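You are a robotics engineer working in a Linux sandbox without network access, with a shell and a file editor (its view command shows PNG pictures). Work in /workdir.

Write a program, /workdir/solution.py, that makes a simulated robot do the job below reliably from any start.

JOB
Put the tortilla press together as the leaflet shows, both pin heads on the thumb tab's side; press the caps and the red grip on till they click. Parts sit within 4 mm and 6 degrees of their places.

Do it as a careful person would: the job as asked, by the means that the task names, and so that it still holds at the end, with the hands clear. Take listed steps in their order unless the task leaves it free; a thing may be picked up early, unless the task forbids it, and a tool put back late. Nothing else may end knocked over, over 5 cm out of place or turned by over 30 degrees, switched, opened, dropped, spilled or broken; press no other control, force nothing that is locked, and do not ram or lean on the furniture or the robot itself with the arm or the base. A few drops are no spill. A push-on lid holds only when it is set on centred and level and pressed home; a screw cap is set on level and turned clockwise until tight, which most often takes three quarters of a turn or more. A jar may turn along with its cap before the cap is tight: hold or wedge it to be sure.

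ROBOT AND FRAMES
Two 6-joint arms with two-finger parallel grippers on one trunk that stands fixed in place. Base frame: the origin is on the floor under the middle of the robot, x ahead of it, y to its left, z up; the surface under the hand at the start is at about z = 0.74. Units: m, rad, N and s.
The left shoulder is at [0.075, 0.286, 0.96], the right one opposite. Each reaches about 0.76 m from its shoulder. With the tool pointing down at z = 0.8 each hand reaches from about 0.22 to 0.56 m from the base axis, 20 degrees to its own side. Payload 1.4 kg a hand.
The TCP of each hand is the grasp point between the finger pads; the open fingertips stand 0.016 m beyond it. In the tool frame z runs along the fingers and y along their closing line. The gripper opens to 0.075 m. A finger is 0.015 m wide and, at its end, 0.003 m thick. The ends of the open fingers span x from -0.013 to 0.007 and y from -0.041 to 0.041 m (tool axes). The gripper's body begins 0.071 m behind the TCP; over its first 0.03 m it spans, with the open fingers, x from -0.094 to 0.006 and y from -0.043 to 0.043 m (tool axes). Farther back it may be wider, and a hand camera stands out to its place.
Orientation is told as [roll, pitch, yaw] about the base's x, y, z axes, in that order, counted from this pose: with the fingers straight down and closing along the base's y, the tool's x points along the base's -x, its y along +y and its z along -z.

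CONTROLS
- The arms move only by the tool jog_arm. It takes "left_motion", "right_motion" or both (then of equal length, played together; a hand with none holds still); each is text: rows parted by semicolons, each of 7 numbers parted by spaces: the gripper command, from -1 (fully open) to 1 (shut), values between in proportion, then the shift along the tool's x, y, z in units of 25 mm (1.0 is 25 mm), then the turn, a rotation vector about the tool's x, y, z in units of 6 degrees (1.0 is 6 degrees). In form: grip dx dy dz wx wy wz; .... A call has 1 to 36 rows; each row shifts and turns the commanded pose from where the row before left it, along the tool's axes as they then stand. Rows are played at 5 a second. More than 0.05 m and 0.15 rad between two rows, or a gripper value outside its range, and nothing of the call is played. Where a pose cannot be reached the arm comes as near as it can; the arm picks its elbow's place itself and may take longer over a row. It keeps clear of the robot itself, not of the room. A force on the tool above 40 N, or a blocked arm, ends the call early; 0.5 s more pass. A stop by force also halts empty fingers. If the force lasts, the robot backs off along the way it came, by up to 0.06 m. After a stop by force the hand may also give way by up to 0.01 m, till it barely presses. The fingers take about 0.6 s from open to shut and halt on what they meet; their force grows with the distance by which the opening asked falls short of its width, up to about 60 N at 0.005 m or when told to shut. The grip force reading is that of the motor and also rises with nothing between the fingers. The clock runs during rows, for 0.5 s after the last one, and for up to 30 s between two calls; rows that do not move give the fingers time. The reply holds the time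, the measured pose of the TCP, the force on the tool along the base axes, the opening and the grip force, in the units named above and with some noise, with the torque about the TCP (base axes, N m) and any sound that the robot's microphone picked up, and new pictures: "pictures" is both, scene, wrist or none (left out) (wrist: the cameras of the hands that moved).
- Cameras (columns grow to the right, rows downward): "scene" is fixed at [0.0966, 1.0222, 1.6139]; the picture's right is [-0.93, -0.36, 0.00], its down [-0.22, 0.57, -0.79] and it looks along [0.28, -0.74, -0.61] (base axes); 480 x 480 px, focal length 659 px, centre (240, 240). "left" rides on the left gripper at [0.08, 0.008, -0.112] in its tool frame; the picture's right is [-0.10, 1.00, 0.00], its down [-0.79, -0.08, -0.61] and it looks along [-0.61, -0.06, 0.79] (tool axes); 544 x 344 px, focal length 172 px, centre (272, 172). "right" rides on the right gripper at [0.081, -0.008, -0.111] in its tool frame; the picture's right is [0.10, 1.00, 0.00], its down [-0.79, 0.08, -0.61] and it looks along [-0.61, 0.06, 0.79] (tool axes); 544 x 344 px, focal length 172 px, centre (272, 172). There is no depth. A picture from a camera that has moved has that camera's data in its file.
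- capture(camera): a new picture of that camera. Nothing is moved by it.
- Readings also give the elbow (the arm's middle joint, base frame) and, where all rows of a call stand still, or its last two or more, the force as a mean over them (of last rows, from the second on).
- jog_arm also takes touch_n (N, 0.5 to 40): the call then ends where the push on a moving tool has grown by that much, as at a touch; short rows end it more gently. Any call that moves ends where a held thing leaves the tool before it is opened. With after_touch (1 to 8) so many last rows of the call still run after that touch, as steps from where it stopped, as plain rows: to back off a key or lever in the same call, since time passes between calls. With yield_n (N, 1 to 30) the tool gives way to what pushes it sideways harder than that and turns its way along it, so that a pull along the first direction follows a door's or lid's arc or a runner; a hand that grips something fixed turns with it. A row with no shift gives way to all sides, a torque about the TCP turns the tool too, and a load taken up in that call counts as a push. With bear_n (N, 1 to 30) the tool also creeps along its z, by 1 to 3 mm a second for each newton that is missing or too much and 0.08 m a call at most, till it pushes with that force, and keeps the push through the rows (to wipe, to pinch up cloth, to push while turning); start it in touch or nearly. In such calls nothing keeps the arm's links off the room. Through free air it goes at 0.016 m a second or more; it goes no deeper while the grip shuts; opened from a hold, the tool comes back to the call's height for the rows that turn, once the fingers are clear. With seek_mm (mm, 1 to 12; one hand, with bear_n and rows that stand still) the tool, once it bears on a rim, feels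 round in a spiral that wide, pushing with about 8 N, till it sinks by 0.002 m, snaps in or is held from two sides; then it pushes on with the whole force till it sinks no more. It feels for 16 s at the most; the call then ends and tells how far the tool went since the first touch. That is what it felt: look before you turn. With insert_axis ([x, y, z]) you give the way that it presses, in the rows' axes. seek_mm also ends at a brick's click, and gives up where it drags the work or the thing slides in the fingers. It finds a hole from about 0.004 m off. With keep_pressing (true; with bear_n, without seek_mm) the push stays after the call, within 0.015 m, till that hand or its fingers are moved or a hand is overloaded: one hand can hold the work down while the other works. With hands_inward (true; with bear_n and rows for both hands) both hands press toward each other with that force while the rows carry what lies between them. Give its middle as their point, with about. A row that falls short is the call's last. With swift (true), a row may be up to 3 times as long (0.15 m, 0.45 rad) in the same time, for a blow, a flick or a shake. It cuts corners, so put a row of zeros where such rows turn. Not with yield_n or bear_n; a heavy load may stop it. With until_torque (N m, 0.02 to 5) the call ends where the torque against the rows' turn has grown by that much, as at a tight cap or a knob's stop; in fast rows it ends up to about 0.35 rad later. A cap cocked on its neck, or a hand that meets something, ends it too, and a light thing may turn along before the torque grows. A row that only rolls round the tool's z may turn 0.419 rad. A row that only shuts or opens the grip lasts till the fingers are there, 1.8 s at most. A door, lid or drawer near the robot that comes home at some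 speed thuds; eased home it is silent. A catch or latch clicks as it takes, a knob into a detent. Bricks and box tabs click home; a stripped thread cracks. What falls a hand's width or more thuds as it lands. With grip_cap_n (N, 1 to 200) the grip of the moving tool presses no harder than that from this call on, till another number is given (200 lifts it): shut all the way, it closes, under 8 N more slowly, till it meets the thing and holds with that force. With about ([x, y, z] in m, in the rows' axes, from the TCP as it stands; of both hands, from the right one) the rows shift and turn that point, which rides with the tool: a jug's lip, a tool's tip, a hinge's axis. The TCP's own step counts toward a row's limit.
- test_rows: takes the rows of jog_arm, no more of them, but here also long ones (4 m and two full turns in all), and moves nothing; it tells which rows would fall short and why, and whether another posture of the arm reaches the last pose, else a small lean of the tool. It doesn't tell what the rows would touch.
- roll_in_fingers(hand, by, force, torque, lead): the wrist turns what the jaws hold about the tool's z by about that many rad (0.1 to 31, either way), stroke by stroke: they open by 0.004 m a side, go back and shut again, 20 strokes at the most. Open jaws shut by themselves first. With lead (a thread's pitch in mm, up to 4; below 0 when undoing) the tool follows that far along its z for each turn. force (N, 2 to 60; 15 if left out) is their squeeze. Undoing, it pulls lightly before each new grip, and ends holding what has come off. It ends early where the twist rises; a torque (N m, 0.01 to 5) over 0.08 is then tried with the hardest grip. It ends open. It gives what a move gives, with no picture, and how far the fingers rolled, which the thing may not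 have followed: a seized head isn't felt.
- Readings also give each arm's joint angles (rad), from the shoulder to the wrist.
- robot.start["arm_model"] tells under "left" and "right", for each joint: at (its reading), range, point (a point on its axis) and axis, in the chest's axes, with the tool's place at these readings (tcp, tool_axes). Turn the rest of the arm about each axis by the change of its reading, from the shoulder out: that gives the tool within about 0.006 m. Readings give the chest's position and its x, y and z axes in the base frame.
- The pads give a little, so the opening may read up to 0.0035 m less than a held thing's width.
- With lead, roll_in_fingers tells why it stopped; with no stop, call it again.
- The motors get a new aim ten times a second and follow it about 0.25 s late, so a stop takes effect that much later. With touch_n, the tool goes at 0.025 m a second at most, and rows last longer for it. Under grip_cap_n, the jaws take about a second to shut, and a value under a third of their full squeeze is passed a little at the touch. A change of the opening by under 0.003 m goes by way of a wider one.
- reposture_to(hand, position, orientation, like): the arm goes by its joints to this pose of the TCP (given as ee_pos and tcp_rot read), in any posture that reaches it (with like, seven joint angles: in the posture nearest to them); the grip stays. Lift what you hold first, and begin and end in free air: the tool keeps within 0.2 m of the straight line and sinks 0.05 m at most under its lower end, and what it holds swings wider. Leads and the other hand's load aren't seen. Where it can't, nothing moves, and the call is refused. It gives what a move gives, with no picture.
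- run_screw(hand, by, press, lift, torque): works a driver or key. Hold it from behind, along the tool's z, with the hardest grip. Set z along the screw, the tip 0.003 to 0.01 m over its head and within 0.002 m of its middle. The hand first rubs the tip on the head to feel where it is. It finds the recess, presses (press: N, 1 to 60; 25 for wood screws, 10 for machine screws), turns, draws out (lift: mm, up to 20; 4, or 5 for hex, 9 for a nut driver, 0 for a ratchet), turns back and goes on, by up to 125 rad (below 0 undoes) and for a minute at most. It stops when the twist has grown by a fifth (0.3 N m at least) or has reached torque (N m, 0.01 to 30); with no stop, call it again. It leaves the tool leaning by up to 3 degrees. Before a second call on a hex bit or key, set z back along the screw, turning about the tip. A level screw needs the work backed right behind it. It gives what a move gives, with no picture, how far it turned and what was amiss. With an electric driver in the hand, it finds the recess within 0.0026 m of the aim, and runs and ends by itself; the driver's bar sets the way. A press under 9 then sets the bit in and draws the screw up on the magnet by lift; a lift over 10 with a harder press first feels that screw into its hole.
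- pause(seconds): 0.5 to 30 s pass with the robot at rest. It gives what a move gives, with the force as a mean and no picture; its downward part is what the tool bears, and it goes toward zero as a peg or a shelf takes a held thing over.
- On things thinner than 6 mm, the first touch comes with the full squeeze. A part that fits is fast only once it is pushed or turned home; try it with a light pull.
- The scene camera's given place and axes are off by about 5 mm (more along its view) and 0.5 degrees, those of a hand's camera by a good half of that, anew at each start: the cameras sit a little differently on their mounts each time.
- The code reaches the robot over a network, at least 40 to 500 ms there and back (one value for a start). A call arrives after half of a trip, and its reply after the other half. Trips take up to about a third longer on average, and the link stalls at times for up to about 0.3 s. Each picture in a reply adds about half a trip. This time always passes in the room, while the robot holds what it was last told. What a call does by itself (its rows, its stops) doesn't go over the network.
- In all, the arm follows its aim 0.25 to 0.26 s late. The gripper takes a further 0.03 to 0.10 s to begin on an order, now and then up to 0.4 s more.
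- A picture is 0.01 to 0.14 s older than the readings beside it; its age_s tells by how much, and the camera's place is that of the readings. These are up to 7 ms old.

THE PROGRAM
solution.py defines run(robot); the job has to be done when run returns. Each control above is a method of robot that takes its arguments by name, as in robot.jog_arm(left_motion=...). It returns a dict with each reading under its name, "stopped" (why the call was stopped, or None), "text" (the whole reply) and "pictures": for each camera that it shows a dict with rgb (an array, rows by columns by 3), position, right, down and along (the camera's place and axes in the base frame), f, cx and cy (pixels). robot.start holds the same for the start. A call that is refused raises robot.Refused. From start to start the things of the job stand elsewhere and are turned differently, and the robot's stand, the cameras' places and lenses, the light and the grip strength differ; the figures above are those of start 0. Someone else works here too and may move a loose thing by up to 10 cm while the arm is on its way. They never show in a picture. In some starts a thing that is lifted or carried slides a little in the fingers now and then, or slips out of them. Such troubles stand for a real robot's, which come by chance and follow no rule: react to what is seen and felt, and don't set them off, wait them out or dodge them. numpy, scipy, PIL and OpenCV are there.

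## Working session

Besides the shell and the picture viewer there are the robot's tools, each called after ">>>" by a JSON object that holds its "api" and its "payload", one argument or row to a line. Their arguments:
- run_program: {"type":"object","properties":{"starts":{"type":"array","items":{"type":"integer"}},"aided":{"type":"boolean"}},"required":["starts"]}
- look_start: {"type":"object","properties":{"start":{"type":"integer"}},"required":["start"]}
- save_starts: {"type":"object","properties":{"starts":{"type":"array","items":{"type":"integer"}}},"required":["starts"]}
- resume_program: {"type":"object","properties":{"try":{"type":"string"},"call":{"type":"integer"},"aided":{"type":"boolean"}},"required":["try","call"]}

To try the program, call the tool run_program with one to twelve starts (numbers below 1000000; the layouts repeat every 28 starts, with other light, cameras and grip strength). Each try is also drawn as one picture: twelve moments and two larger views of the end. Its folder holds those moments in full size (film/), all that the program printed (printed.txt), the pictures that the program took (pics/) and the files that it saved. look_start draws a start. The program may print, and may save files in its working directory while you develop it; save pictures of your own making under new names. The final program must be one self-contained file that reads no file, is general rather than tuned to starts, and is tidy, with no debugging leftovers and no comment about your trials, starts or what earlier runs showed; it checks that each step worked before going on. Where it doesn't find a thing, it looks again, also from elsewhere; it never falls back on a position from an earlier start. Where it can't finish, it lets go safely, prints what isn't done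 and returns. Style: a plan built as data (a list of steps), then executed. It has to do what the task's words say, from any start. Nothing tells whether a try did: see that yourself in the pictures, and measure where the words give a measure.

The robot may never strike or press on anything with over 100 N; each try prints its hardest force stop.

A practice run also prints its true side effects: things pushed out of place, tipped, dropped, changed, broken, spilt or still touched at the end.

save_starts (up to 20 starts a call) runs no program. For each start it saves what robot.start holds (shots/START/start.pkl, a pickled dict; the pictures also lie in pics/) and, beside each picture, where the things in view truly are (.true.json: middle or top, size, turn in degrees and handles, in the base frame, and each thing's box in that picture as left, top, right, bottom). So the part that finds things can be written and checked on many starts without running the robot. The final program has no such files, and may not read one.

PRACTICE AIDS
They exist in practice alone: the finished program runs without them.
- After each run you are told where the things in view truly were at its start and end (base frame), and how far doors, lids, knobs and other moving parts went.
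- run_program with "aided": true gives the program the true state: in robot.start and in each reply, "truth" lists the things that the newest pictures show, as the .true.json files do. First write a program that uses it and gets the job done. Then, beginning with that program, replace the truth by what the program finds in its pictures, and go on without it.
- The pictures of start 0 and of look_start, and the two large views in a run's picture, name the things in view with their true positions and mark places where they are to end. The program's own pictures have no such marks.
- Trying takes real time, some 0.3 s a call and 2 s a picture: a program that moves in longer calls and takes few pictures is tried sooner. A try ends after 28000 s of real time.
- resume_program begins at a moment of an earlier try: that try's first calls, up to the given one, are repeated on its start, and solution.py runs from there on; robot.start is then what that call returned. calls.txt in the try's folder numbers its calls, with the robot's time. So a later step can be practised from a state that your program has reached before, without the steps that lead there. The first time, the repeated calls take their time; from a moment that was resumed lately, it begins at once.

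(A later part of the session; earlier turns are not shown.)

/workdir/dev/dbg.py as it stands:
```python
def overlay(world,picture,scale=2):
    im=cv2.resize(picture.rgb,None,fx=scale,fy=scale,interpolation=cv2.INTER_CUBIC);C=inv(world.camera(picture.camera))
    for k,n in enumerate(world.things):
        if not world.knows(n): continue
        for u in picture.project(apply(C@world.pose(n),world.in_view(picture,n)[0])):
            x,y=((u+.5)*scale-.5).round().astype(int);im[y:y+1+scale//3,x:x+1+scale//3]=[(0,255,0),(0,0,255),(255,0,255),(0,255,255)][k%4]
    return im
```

```bash
cd /workdir; cat src/p4_job.py
```

```text
# ---------------------------------------------------------------- the press

THINGS = {"base": "base", "lid": "lid", "lever": "lever", "far pin": "pin", "near pin": "pin",
          "far cap": "cap", "near cap": "cap", "grip": "grip"}

# Heights (mm over the table) of each kind of part on its board.
HEIGHTS = {"base": 0, "lid": 15.5, "lever": 27, "pin": 16.7, "cap": 17, "grip": 19}

# Where each part ends, in the base's frame.
PLACES = {"lid": mm(0.3, 0, 20.1), "lever": mm(PIVOT[0], 0, PIVOT[1]),
          "grip": mm(PIVOT[0] + 140.2, 0, PIVOT[1] - 1.2) @ degrees(z=-90)}
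for end, (hole_x, hole_z) in (("far", HINGE), ("near", PIVOT)):
    PLACES[end + " pin"], PLACES[end + " cap"] = mm(hole_x, -EAR_OUT - 12, hole_z), mm(hole_x, EAR_OUT, hole_z)

# How a small part goes on: the sense along its y, its leading point, and how far (mm) before its place it meets.
Way = namedtuple("Way", "sense point depth")
WAYS = {"pin": Way(1, (0, 87 * MM, 0), 75), "cap": Way(-1, (0, 0, 0), 13.5), "grip": Way(-1, (0, 0, 0), 54.2)}

# A knuckle: the middle of its underside and its hole (in the part's frame), how deep it lies in the fork,
# and from where the right hand watches.
Knuckle = namedtuple("Knuckle", "foot hole depth view")
KNUCKLES = {"lid": Knuckle(mm(97, 0, 0), mm(97.2, 0, 9.9), 24.6, tool_at(140, -140, 80, 0, -20, 0)),
            "lever": Knuckle(mm(0, 0, -11), mm(), 25.8, tool_at(-60, -130, 95, 0, -35, 90))}

# From where the left hand watches a part that the right hand puts on.
VIEWS = {"far pin": tool_at(75, 70, 85, 10, -50, 5), "near pin": tool_at(50, -53, 101, 0, -55, -90),
         "grip": tool_at(140, 90, 85, 0, -45, -90)}

# A grasp: the hand, its poses on the level part and the angles by which it may lean round a round part (the
# first in reach are taken), the opening before and with the part (mm), and the part's weight (N).
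Grasp = namedtuple("Grasp", "hand poses leans opening width weight")
GRASPS = {
    "base": Grasp("left", [tool_at(-97, 0, 64, 0, -15, 0)], [0], 75, 61.5, 0),
    "lid": Grasp("left", [tool_at(8, 0, 27, 0, pitch, 0) for pitch in (-15, -20, -25)], [0], 36, 15.5, 5.5),
    "lever": Grasp("left", [tool_at(65, 0, 9.5, 0, pitch, 0) for pitch in (-12, -18)], [0], 36, 15, 1.7),
    "pin": Grasp("right", [tool_at(0, 27, 0, 0, -25, 90) @ mm(z=-10)], [0, 8, 16], 26, 7, 0),
    "cap": Grasp("right", [tool_at(0, 7.5, 0, 0, pitch, 0) @ mm(z=-10) for pitch in (-20, -28)], [0], 32, 15, 0),
    "cap's sides": Grasp("left", [tool_at(0, 18.5, 10.5, 0, -33, -90)], [0], 36, 17, 0),
    "grip": Grasp("right", [tool_at(0, 10, 0, 0, -20, 90) @ mm(z=-11)], [10, 15, 20, 25, 30], 40, 21, 0),
}

FINGERTIPS = np.array([0, 0, 16 * MM])
ON_PIN_HEAD = tool_at(0, -17, 6, 0, -42, 90)
HAND_OVER = mm(22, 45, 36.4)  # between two ribs of the lid, where a cap cannot roll away
WORK_X = 0.345  # where both hands reach every hole of the base
PARKED = {hand: tool_at(300, 430 * SIDE[hand], 930, 0, -15, 0) for hand in HANDS}
LOOKOUTS = [(460, 220, -10), (440, 60, -10), (300, 150, 0), (420, 380, -10), (290, 350, 0)]  # x, y to its side, pitch

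ON_TABLE = spread_of(4, 4, 0.2, 0.05, 0.05, 2)
ON_BOARD = spread_of(3, 3, 0.4, 0.2, 0.2, 4)
IN_FINGERS = spread_of(1.5, 0.5, 1.5, 0.3, 2.5, 0.3)  # in the tool's axes
IN_FORK = spread_of(1.5, 0.8, 0.5, 0.4, 0.4, 1.2)
ON_AXIS = spread_of(0.3, 1.5, 0.3, 0.4, 0, 0.4)


def other(hand):
    return HANDS[hand == "left"]


def short_of(name, way):
    """A small part's pose in the base's frame, so many mm before its place."""
    return PLACES[name] @ mm(y=-WAYS[THINGS[name]].sense * way)


class Job(Rig):
    """The steps of the job. Each one begins from whatever state an earlier attempt has left."""

    def __init__(self, robot):
        super().__init__(robot, THINGS)
        self.ways_out, self.last_places = {}, {}

    # ---- what is known

    def on_base(self, T):
        return self.world.pose("base") @ T

    def holder(self, name):
        return next((hand for hand, (held, _) in self.held.items() if held == name), None)

    def is_on_base(self, name):
        return self.world.frames[name].known and self.world.frames[name].parent == "base"

    def carrying(self, name, T):
        """The pose of the hand that holds a part at a pose in the base's frame."""
        return self.on_base(T) @ inv(self.world.pose(name, self.holder(name)))

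    def way_left(self, name):
        """How many mm a small part still has to go."""
        return -WAYS[THINGS[name]].sense * (inv(PLACES[name]) @ self.world.pose(name, "base"))[1, 3] / MM

    def misfit(self, name):
        """How far (mm) a knuckle's hole is off the fork's along x and z, and by how many degrees the part is turned."""
        hole = KNUCKLES[name].hole
        error = twist_of(inv(PLACES[name] @ hole) @ self.world.pose(name, "base") @ hole)
        return error[0] / MM, error[2] / MM, norm(error[3:]) / DEG

    # ---- finding

    def forget(self, name):
        self.last_places[name], self.world.frames[name].known = self.world.pose(name), False

    def search(self, hand, names):
        """Looks for parts in one picture."""
        picture = self.picture(hand)
        if self.arms[hand].gap > 0.07:
            self.calibrate(picture)
        self.world.fit([picture], THINGS)
        for name in names:
            kind, last = THINGS[name], self.last_places.get(name)
            span = 30 if last is None else 84 if kind in ("cap", "grip") else 180
            yaws = np.arange(-span, span + 1, 6) * DEG + (0 if last is None else heading(last))
            self.world.find(picture, name, TABLE + HEIGHTS[kind] * MM, yaws, 0.23 if kind in WAYS else 0.3,
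                            ON_TABLE if kind == "base" else ON_BOARD)

    def locate(self, name):
        """Looks for a part whose place is not known, from one lookout after the other."""
        lookouts = [(hand, tool_at(x, y * SIDE[hand], 960, 0, pitch, 0)) for x, y, pitch in LOOKOUTS for hand in HANDS]
        if name in self.last_places:
            lookouts.sort(key=lambda item: norm((item[1] - self.last_places[name])[:2, 3] + [0.05, 0]) + (item[0] in self.held))
        for hand, lookout in lookouts:
            if self.world.knows(name):
                break
            self.park(other(hand))
            self.travel(hand, lookout)
            self.search(hand, [name])
        if not self.world.knows(name):
            raise Trouble(f"the {name} is not to be found")

    def survey(self):
        x, y, pitch = LOOKOUTS[0]
        for hand in sorted(HANDS, key=lambda hand: -SIDE[hand] * self.world.pose(hand)[1, 3]):
            self.reposture(hand, tool_at(x, y * SIDE[hand], 960, 0, pitch, 0))
        for hand in HANDS:
            self.search(hand, [name for name, kind in THINGS.items()
                               if not self.world.knows(name) and (name == "base" or GRASPS[kind].hand == hand)])
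        for name in THINGS:
            self.locate(name)

    # ---- taking and leaving

    def park(self, hand):
        if self.miss(hand, PARKED[hand]) > 60:
            self.travel(hand, PARKED[hand])
            if hand not in self.held:
                self.reposture(hand, PARKED[hand])

    def grasp(self, name, grasp):
        """Shuts the fingers on a part where it lies."""
        hand, world = grasp.hand, self.world
        self.locate(name)
        for lean, hold in ((degrees(y=-angle), T) for T in grasp.poses for angle in grasp.leans):
            if all(self.joints_for(hand, mm(10, 0, z) @ levelled(world.pose(name)) @ lean @ hold) is not None for z in (0, 70)):
                break
        else:
            raise Trouble(f"the {name} is out of reach")

        def target(height):
            return lambda: mm(z=height) @ levelled(world.pose(name)) @ lean @ hold

        def look():
            self.look([hand], name)

        self.travel(hand, target(70)())
        self.open_to(hand, grasp.opening)
        world.loosen(name, world.frames[name].freedom)
        look()
        self.steer(hand, target(35 if name == "base" else 24), look, 2, rounds=2)
        if self.steer(hand, target(0), look, 1.6, step=6, rounds=2) > 4.5:
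            raise Trouble(f"the fingers do not get round the {name}")
        before = world.pose(hand)
        self.open_to(hand, 0)
        if abs(self.arms[hand].gap / MM - grasp.width) > 3.5:
            self.open_to(hand, grasp.opening)
            raise Trouble(f"the {name} is not between the fingers")
        # The flat fingers centre the part and turn it into their plane; within that plane it stays as it lay.
        in_hand = twist(twist_of(inv(before) @ target(0)()) * [1, 0, 1, 0, 1, 0]) @ inv(hold)
        spread = adjoint(inv(in_hand) @ mm(z=10)) @ IN_FINGERS
        spread[4] *= THINGS[name] not in WAYS
        world.put(name, world.pose(hand) @ in_hand, spread, hand)
        self.held[hand] = name, self.arms[hand].gap
        self.relax(hand)
        look()

    def pick(self, name, grasp):
        """Takes a part up, unless it is in that hand already."""
        hand, world = grasp.hand, self.world
        if self.holder(name) == hand:
            return
        self.grasp(name, grasp)
        if grasp.weight:
            arm = self.arms[hand]
            arm.weight, arm.weight_point = grasp.weight, apply(inv(world.pose(hand)), world.middle(name))
            self.lean(hand, arm.weight * UP, arm.weight_point)
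        self.glide(hand, mm(z=60) @ world.pose(hand), step=8)
        world.loosen(name, 0.6 * world.frames[name].freedom)
        self.look([hand], name)

    def release(self, name, opening, T, spread, parent=None):
        """Lets go of a part, which is taken to lie at this pose from then on."""
        hand = self.holder(name)
        self.relax(hand)
        del self.held[hand]
        self.world.put(name, T, spread, parent)
        self.open_to(hand, opening)

    def withdraw(self, hand):
        """Takes a hand back along the way that it came in, and up."""
        if hand in self.ways_out:
            self.glide(hand, shift(*self.ways_out.pop(hand)) @ self.world.pose(hand), step=6, push=2)
        self.glide(hand, self.above(hand, self.world.pose(hand)))

    def bring(self, name, T, look, tolerance, point=(0, 0, 0), **options):
        """Steers a held part to a pose in the base's frame, minding this point of it most."""
        hand = self.holder(name)
        return self.steer(hand, lambda: self.carrying(name, T), look, tolerance,
                          apply(self.world.pose(name, hand), point), **options)

    def feed(self, hand, line, point, end, look):
        """Pushes along line(way) in short steps till `end` mm are left; feels round where it sticks.

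        Tells whether it got there.
        """
        def way_now():
            a, b = apply(line(0), point), apply(line(1), point)
            return (apply(self.world.pose(hand), point) - a) @ (b - a) / MM ** 2

        owed, stalls = 0.0, 0
        for k in range(90):
            way = way_now()
            if way < end + 0.5 or stalls > 16:
                break
            advance = min(2.5, way - end + 1, 12 - owed)
            stalls = stalls + 1 if owed > 10.7 else 0
            axis = (line(0) - line(1))[:3, 3] / MM
            aside = turn(axis * 2.4 * stalls) @ UP * min(2.2, 0.75 * np.sqrt(stalls)) * MM
            self.nudge(hand, shift(*aside) @ line(way - advance), push=5, gain=1)
            owed = max(0.0, owed + advance - (way - way_now()))
            if k % 2:
                look()
        look()
        return way_now() < end + 1.5

    def feed_part(self, name, end, hands):
        """Lines a held small part up before its hole or shaft, and slides it on."""
        hand, way, world = self.holder(name), WAYS[THINGS[name]], self.world

        def look():
            self.look(hands, name, "base")

        def look_in_touch():
            world.loosen(name, 0.15 * world.frames[name].freedom)
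            world.loosen("base", 0.1 * ON_TABLE)
            look()

        world.loosen(name, 0.6 * world.frames[name].freedom)
        look()
        self.bring(name, short_of(name, way.depth + 12), look, 1.5, way.point, rounds=1)
        self.bring(name, short_of(name, way.depth + 3), look, 0.8, way.point, step=4)
        self.ways_out[hand] = (self.on_base(short_of(name, way.depth + 15)) - self.on_base(short_of(name, end)))[:3, 3]
        point = apply(world.pose(name, hand), way.point)
        if not self.feed(hand, lambda left: self.carrying(name, short_of(name, left)), point, end, look_in_touch):
            raise Trouble(f"the {name} sticks {self.way_left(name):.0f} mm before its place")

    def press_home(self, name, against=None):
        """Presses a held part on harder and harder until it clicks; the other hand may press back as hard."""
        hand, clicks = self.holder(name), self.clicks
        axis = self.on_base(PLACES[name])[:3, 1] * WAYS[THINGS[name]].sense
        for _ in range(8):
            if against:
                self.lean(against, -1.5 * axis, FINGERTIPS)
            self.lean(hand, 1.5 * axis, self.world.pose(name, hand)[:3, 3])
            if self.clicks > clicks:
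                return
        raise Trouble(f"the {name} does not click")

    # ---- the steps

    def draw_base(self):
        """Slides the base, held by its tall fork, to where both hands reach all of it."""
        world = self.world
        self.locate("base")
        start = world.pose("base")
        goal = shift(WORK_X, np.clip(0, start[1, 3] - 0.04, start[1, 3] + 0.04), TABLE)
        if norm(twist_of(inv(goal) @ start) * [1, 0.3, 0, 0, 0, 0.2]) < 0.022:
            return
        self.park("right")
        if not self.holder("base"):
            self.grasp("base", GRASPS["base"])
        for _ in range(4):
            self.glide("left", goal @ inv(world.pose("base", "left")), step=10, push=10)
            if self.miss("left", goal @ inv(world.pose("base", "left")), world.pose("base", "left")[:3, 3]) < 10:
                break
        T = world.pose("base")
        self.release("base", 75, shift(T[0, 3], T[1, 3], TABLE) @ spin(z=heading(T)), ON_TABLE)
        world.loosen("base", 1.5 * ON_TABLE)
        world.loosen("left", World.HAND_SPREAD)
        self.withdraw("left")
        self.look(["left"], "base")

    def seat(self, name):
        """Lays the lid or the lever down with its knuckle in its fork and the holes in line."""
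        knuckle, world = KNUCKLES[name], self.world
        hole = knuckle.hole[:3, 3]

        def place(y, z, roll=0):
            return PLACES[name] @ knuckle.foot @ mm(-1.5 * (name == "lid" and z > 5), y, z) @ degrees(x=roll) @ inv(knuckle.foot)

        def look():
            self.look(HANDS, name, "base")

        self.pick(name, GRASPS[name])
        self.locate("base")
        self.travel("right", self.on_base(knuckle.view))
        self.look(["right"], "base")
        self.travel("left", self.carrying(name, place(0, knuckle.depth + 45)))
        world.loosen(name, 0.6 * world.frames[name].freedom)
        look()
        self.bring(name, place(0, knuckle.depth + 35), look, 2.5, hole, rounds=1)
        # The knuckle has under a millimetre to spare: rolled, one corner enters first and slides to the fork's cheek.
        self.bring(name, place(5, knuckle.depth + 8.4, 10), look, 1.3, hole, step=6)
        for y, z, roll in ((5, 2.4, 10), (5, -2.6, 10), (-2, -3.6, 10), (-1, -11.6, 0)):
            self.glide("left", self.carrying(name, place(y, knuckle.depth + z, roll)), step=3)
            look()
        self.bring(name, place(0, 9), look, 1.5, hole, step=3, rounds=2)
        if self.misfit(name)[1] > 15:
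            raise Trouble(f"the {name}'s knuckle rests on the fork")
        for _ in range(4):
            self.bring(name, place(0, 4), look, 1.0, hole, step=3, rounds=2)
            self.glide("left", self.carrying(name, place(0, -4)), step=2)
            look()
            if abs(self.misfit(name)[0]) < 0.8:
                break
        self.relax("left")
        look()
        self.release(name, GRASPS[name].opening, world.pose(name), IN_FORK, "base")
        self.withdraw("left")
        look()
        along, up, turned = self.misfit(name)
        if abs(along) > 1.5 or abs(up) > 2.5 or turned > 3.5:
            raise Trouble(f"the {name}'s hole is not in line with the fork's")

    def watch_from(self, view):
        self.open_to("left", 0)
        self.travel("left", self.on_base(view))
        self.look(["left"], "base")

    def push_pin(self, pin):
        """Pushes a pin home with the right hand's fingertips, which stay on its head."""
        world = self.world

        def line(way):
            return self.on_base(short_of(pin, way)) @ ON_PIN_HEAD

        def look():
            self.look(HANDS, pin, "base")

        def look_in_touch():
            ahead = (inv(line(0)) @ world.pose("right"))[:3, 3] @ ON_PIN_HEAD[1, :3] / MM
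            world.put(pin, self.on_base(short_of(pin, max(0, min(self.way_left(pin), -ahead)))), ON_AXIS, "base")
            world.loosen("base", 0.2 * ON_TABLE)
            look()

        self.ways_out["right"] = -0.02 * self.on_base(PLACES[pin])[:3, 1]
        self.steer("right", lambda: line(self.way_left(pin) + 6), look, 1.3, FINGERTIPS, rounds=2)
        self.feed("right", line, FINGERTIPS, -1, look_in_touch)
        if self.way_left(pin) > 2:
            raise Trouble(f"the {pin} sticks {self.way_left(pin):.0f} mm before its place")

    def face_pin(self, pin):
        """Brings the right hand's nearly shut fingers behind a pin's head."""
        self.open_to("right", 4)
        self.travel("right", mm(z=30) @ self.on_base(short_of(pin, self.way_left(pin) + 25)) @ ON_PIN_HEAD)
        self.look(["right"], "base")

    def fit_pin(self, pin):
        """Slides a pin half way in by its shaft, then pushes it home by its head."""
        if not self.is_on_base(pin):
            self.pick(pin, GRASPS["pin"])
        self.locate("base")
        self.watch_from(VIEWS[pin])
        if self.holder(pin):
            self.travel("right", self.carrying(pin, mm(z=25) @ short_of(pin, 92)))
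            self.feed_part(pin, 37, HANDS)
            self.release(pin, 34, self.on_base(short_of(pin, self.way_left(pin))), ON_AXIS, "base")
            self.ways_out.pop("right")
            self.glide("right", self.on_base(short_of(pin, self.way_left(pin) + 14)) @ ON_PIN_HEAD, step=8)
            self.look(HANDS, pin, "base")
            self.open_to("right", 4)
        else:
            self.face_pin(pin)
        self.push_pin(pin)
        self.relax("right")
        self.withdraw("right")

    def hand_over(self, cap):
        """The right hand lays a cap on the lid, where the left hand reaches it."""
        def look():
            self.look(["right"], cap, "base")

        self.park("left")
        self.pick(cap, GRASPS["cap"])
        self.locate("base")
        self.travel("right", self.carrying(cap, mm(z=60) @ HAND_OVER))
        look()
        self.bring(cap, mm(z=12) @ HAND_OVER, look, 2, rounds=2)
        self.glide("right", self.carrying(cap, mm(z=-2) @ HAND_OVER), step=3)
        look()
        T = self.world.pose(cap, "base")
        self.release(cap, 32, self.on_base(levelled(shift(z=HAND_OVER[2, 3] - T[2, 3]) @ T)), spread_of(3, 3, 0.3, 0.1, 0, 4))
        self.withdraw("right")
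        look()

    def fit_cap(self, cap, pin):
        """The left hand presses a cap on while the right hand backs the pin's head."""
        if self.holder(cap) != "left":
            self.locate(cap)
            if self.holder(cap) or norm(self.world.pose(cap, "base")[:2, 3] - HAND_OVER[:2, 3]) > 0.04:
                self.hand_over(cap)
            self.park("right")
            self.pick(cap, GRASPS["cap's sides"])
        self.locate("base")
        self.travel("left", self.carrying(cap, mm(z=20) @ short_of(cap, 40)))
        self.look(["left"], cap, "base")
        self.face_pin(pin)
        self.push_pin(pin)
        clicks = self.clicks
        self.feed_part(cap, 4, ["left"])
        if self.clicks == clicks:
            self.press_home(cap, against="right")
        self.relax("left")
        self.relax("right")
        self.release(cap, 36, self.on_base(PLACES[cap]), ON_AXIS, "base")
        for hand in HANDS:
            self.withdraw(hand)
        self.look(["left"], cap, "base")
        if self.way_left(cap) > 3:
            raise Trouble(f"the {cap} is not on its pin")

    def fit_grip(self):
        """Pushes the red grip on to the lever's round end."""
        self.park("left")
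        self.pick("grip", GRASPS["grip"])
        self.locate("base")
        self.watch_from(VIEWS["grip"])
        self.travel("right", self.carrying("grip", mm(z=25) @ short_of("grip", 72)))
        clicks = self.clicks
        self.feed_part("grip", 4, HANDS)
        if self.clicks == clicks:
            self.press_home("grip")
        self.release("grip", 40, self.on_base(PLACES["grip"]), ON_AXIS, "base")
        self.ways_out.pop("right")
        self.withdraw("right")
        self.look(HANDS, "grip", "base")
        if self.way_left("grip") > 3:
            raise Trouble("the grip is not on the lever")

    def clear_hands(self):
        for hand in HANDS:
            self.park(hand)

    # ---- when something went wrong

    def recover(self, trouble):
        """Brings both hands out into free air and drops what is no longer known."""
        if isinstance(trouble, Slipped):
            del self.held[trouble.hand]
            self.forget(trouble.name)
            self.relax(trouble.hand)
        if isinstance(trouble, NotSeen) and not self.holder(trouble.name) and not self.is_on_base(trouble.name):
            self.forget(trouble.name)
        for hand in HANDS:
            if hand in self.ways_out:
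                self.relax(hand)
            if self.holder("base") != hand:
                self.withdraw(hand)


PLAN = [
    ("find the parts", Job.survey),
    ("draw the base within reach", Job.draw_base),
    ("lay the lid into the low fork", Job.seat, "lid"),
    ("push the far pin through from the thumb tab's side", Job.fit_pin, "far pin"),
    ("press the far cap on", Job.fit_cap, "far cap", "far pin"),
    ("lay the lever into the tall fork", Job.seat, "lever"),
    ("push the near pin through from the thumb tab's side", Job.fit_pin, "near pin"),
    ("press the near cap on", Job.fit_cap, "near cap", "near pin"),
    ("press the red grip on", Job.fit_grip),
    ("take the hands clear", Job.clear_hands),
]
```

```bash
cd /workdir; cat src/p5_run.py; cat dev/hook.py; cat dev/build.py; cat dev/off.py
```

```text
ATTEMPTS = 5


def carry_out(job, title, action, *arguments):
    """Does one step, with a recovery before each new attempt; tells whether it is done."""
    trouble = None
    for _ in range(ATTEMPTS):
        try:
            if trouble:
                job.recover(trouble)
            action(job, *arguments)
            return True
        except (Trouble, job.robot.Refused) as error:
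            trouble = error
            print(f"{title}: {trouble}")
    return False


def run(robot):
    job = Job(robot)
    for k, step in enumerate(PLAN):
        if not carry_out(job, *step):
            print("Not done: " + "; ".join(title for title, *_ in PLAN[k:]))
            return
    print("The press is put together.")


import pickle,os,json,sys,time,traceback
np.set_printoptions(linewidth=220,suppress=True,precision=1)
exec(open('/workdir/dev/dbg.py').read())
LOG=open('dev.txt','w',buffering=1)
def say(*a): print(*a,file=LOG)
def show(T): return '%s %s'%(T[:3,3]*1000,np.degrees(Rotation.from_matrix(T[:3,:3]).as_euler('xyz')))
CUR=[None];QUIET=[0];START=[None];JOB=[None];SAVE_OV=True
class Counted:
    def __init__(s,robot,n=0): s.r=robot;s.start=robot.start;s.Refused=robot.Refused;s.n=n;s.truth=None
    def __getattr__(s,k):
        def f(**kw):
            s.n+=1;o=getattr(s.r,k)(**kw);s.last=o
            extra=[l for l in o['text'].split('\n') if l and not l.startswith(('time_s','left_','right_','chest','left joints','right joints'))]
            if k!='capture' and (extra or not QUIET[0]):
                hs=[h for h in HANDS if h+'_motion' in kw or kw.get('hand')==h]
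                say(s.n,k[:4],*['%s p%s gap %.1f F%s'%(h[0],np.array(o[h+'_ee_pos'])*1000,o[h+'_finger_gap']*1000,o[h+'_ft_force']) for h in hs],*extra)
            if k=='capture' and 'heard' in o['text']: say(s.n,'capture',o['text'])
            return o
        return f
def logged(self,pictures,r,T0,tag):
    C=[twist_of(inv(T)@self.pose(p.camera)) for T,p in zip(T0,pictures)]
    def rel(n):
        f=self.frames[n]
        if n in PLACES and self.knows('base') and norm(self.pose(n,'base')[:3,3]-PLACES[n][:3,3])<0.1:
            A=inv(PLACES[n])@self.pose(n,'base')
            if n in KNUCKLES: A=inv(KNUCKLES[n].hole)@A@KNUCKLES[n].hole
            else: p=pose(WAYS[THINGS[n]].point);A=inv(p)@A@p
            return '~'+show(A)+(' H'+show(self.pose(n,f.parent)) if f.parent in HANDS else '')
        return ('H' if f.parent in HANDS else '')+show(self.pose(n,f.parent))
    say('  ',CUR[0].n,tag,*['%s%.1f/%.1f'%(p.camera[0],norm(c[:3])*1000,norm(c[3:])/DEG) for p,c in zip(pictures,C)],' | '.join('%s %s %s'%(n,'/'.join('%.2f'%self.usual.get((p.camera,n),0) for p in pictures) if tag=='look' else q,rel(n)) for n,q in r.items()),'x%d'%NFIT[0])
    rec('look',CUR[0].n,[p.camera for p in pictures],{n:self.pose(n) for n in [*HANDS,*self.things] if n in HANDS or self.knows(n)})
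    for picture in pictures*SAVE_OV: os.makedirs('ov',exist_ok=True);cv2.imwrite('ov/%04d_%s.jpg'%(CUR[0].n,picture.camera),overlay(self,picture)[:,:,::-1],[1,85])
_observe=World.observe
NFIT=[0];_fit=World.fit
def fit(self,*a): NFIT[0]+=1;return _fit(self,*a)
World.fit=fit
RECF=open('rec.pkl','wb')
def rec(*a): pickle.dump(a,RECF);RECF.flush()
_play=Rig.play
def play(self,hand,aims):
    a=self.arms[hand];q0,a0=a.q.copy(),a.aim.copy()
    try: return _play(self,hand,aims)
    finally: rec('play',CUR[0].n,hand,a0,q0,np.array(aims),a.q.copy(),a.reading,a.gap,a.force)
Rig.play=play
TIME=[0.]
def observe(self,pictures,wanted):
    NFIT[0]=0;t=time.process_time();T0=[self.pose(p.camera) for p in pictures];r=_observe(self,pictures,wanted);TIME[0]+=time.process_time()-t;logged(self,pictures,r,T0,'look');return r
World.observe=observe
_find=World.find
def find(self,picture,name,*a,**k):
    T0=[self.pose(picture.camera)];r=_find(self,picture,name,*a,**k);logged(self,[picture],{name:r},T0,'find');return r
World.find=find
_trim=Rig.trim
def trim(self,hand,goal,tolerance,point=(0,0,0)):
    QUIET[0]=1;n=CUR[0].n;m=self.miss(hand,goal,point)
    try: _trim(self,hand,goal,tolerance,point)
    finally: QUIET[0]=0
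    say('   trim %d calls %.1f -> %.1f'%(CUR[0].n-n,m,self.miss(hand,goal,point)),self.arms[hand].force)
Rig.trim=trim
def traced(cls,name):
    f=getattr(cls,name)
    def g(self,*a,**k):
        say('>',name,*[x for x in a if isinstance(x,(str,int,float))]);r=f(self,*a,**k)
        if r is not None and name in('steer','feed'): say("<",name,round(float(r),1))
        return r
    setattr(cls,name,g)
for n in 'grasp release withdraw feed press_home push_pin hand_over recover steer park'.split(): traced(Job,n)
def save(g,tag):
    w=g.world
    d=dict(n=g.robot.n,frames={k:{a:b for a,b in f.__dict__.items() if a not in('shape','slot')} for k,f in w.frames.items()},x=w.x,P=w.P,mount=w.mount,seen=w.last_seen,usual=w.usual,arms={h:a.__dict__ for h,a in g.arms.items()},
           job={k:v for k,v in g.__dict__.items() if k not in('robot','world','arms')},start=START[0])
    pickle.dump(d,open('state_%s.pkl'%tag,'wb'));say('== saved',tag,'call',g.robot.n)
def begin(robot,resume=None):
    if not resume:
        START[0]=robot.start;CUR[0]=Counted(robot);return Job(CUR[0])
    d=pickle.load(open(resume,'rb'));c=CUR[0]=Counted(robot,d['n']);now=robot.start;c.start=START[0]=d['start'];g=Job(c);w=g.world
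    for k,v in d['frames'].items(): w.frames[k].__dict__.update(v)
    w.x,w.P,w.mount=d['x'],d['P'],d['mount'];g.__dict__.update(d['job'])
    for h in HANDS: g.arms[h].__dict__.update(d['arms'][h])
    w.last_seen=d['seen'];w.usual=d['usual']
    if 'left_ee_pos' in now: g.take(now)
    else:
        for h in HANDS: g.moved(h)
    return g
_print=print
def print(*a,**k):
    _print(*a,**k)
    if not k: _print('!!',CUR[0].n,*a,file=LOG)
def run(robot):
    job=begin(robot,RESUME);t0=time.time()
    for k,step in list(enumerate(PLAN))[FIRST:LAST]:
        say('=====',k,step[0]);n=job.robot.n
        try: ok=carry_out(job,*step)
        except Exception: say(traceback.format_exc());raise
        if not ok: print('Not done',k);return
        job.play('left',[job.arms['left'].aim]);save(job,k+1);_print(k,job.robot.n-n,'calls %.0fs (cpu %.0f, fits %.0f)'%(time.time()-t0,time.process_time(),TIME[0]),end='; ')
"""build.py [final] | [first last [resume.pkl]]"""
import sys,glob
a=sys.argv[1:];s=''.join(open(p).read() for p in sorted(glob.glob('/workdir/src/p[1-5]_*.py')))
if a!=['final']:
    s+='\nFIRST,LAST,RESUME=%s,%s,%r\n'%(a[0] if a else 0,a[1] if a else 99,a[2] if a[2:] else None)+open('/workdir/dev/hook.py').read()
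open('/workdir/solution.py','w').write(s)
import sys,pickle,json,time,glob,os; sys.path.insert(0,'/workdir/dev')
from mont import mont
exec(''.join(open('/workdir/'+p).read() for p in sorted(glob.glob('src/p[1-4]_*.py',root_dir='/workdir')))+open('/workdir/dev/dbg.py').read())
from geo import true_pose
np.set_printoptions(linewidth=200,suppress=True,precision=2)
def tp(x,y,z,r,p,w): return shift(x,y,z)@tool_turn(r*DEG,p*DEG,w*DEG)
```

>>> {"api": "run_program", "payload": {
  "starts": [0]
}}

```text
start 0: the program ran to its end; ended at 985 s after 922 calls; force stops 0; side effects: press pin0 is still touched; picture: runs/028_start0/film.png
truly, at the start (base frame, m): press base middle [0.528, -0.013, 0.775], turned -88.0 degrees; press lid middle [0.519, 0.335, 0.769], turned -81.0 degrees; press lever middle [0.529, 0.212, 0.767], turned -81.0 degrees; brass pin middle [0.442, -0.211, 0.757], turned -179.0 degrees; brass pin middle [0.497, -0.21, 0.757], turned -179.0 degrees; lever grip middle [0.604, -0.204, 0.759], turned -179.0 degrees; pin cap middle [0.55, -0.161, 0.757], turned -179.0 degrees; pin cap middle [0.552, -0.221, 0.757], turned -179.0 degrees; lid board middle [0.516, 0.297, 0.748], turned -81.0 degrees; pin board middle [0.517, -0.205, 0.746], turned -89.0 degrees
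truly, at the end (base frame, m): press base middle [0.359, 0.001, 0.775], turned -92.0 degrees; press lid middle [0.373, -0.002, 0.773], turned -92.0 degrees; press lever middle [0.529, 0.213, 0.767], turned -81.0 degrees; brass pin middle [0.439, -0.077, 0.77], turned -171.0 degrees; brass pin middle [0.496, -0.209, 0.757], turned -180.0 degrees; lever grip middle [0.606, -0.203, 0.759], turned 0.0 degrees; pin cap middle [0.551, -0.161, 0.757], turned -179.0 degrees; pin cap middle [0.552, -0.222, 0.757], turned 1.0 degrees; pin board middle [0.516, -0.204, 0.746], turned -90.0 degrees; lid board middle [0.516, 0.297, 0.748], turned -81.0 degrees; tortilla press leaflet middle [0.782, -0.041, 0.873], turned -91.0 degrees
0 7 calls 19s (cpu 6, fits 0); 1 32 calls 90s (cpu 8, fits 1); lay the lid into the low fork: the lid's hole is not in line with the fork's
2 312 calls 641s (cpu 40, fits 24); push the far pin through from the thumb tab's side: the far pin sticks 50 mm before its place
push the far pin through from the thumb tab's side: the far pin sticks 48 mm before its place
push the far pin through from the thumb tab's side: the far pin sticks 55 mm before its place
push the far pin through from the thumb tab's side: the far pin sticks 44 mm before its place
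push the far pin through from the thumb tab's side: the far pin sticks 74 mm before its place
Not done 3
```

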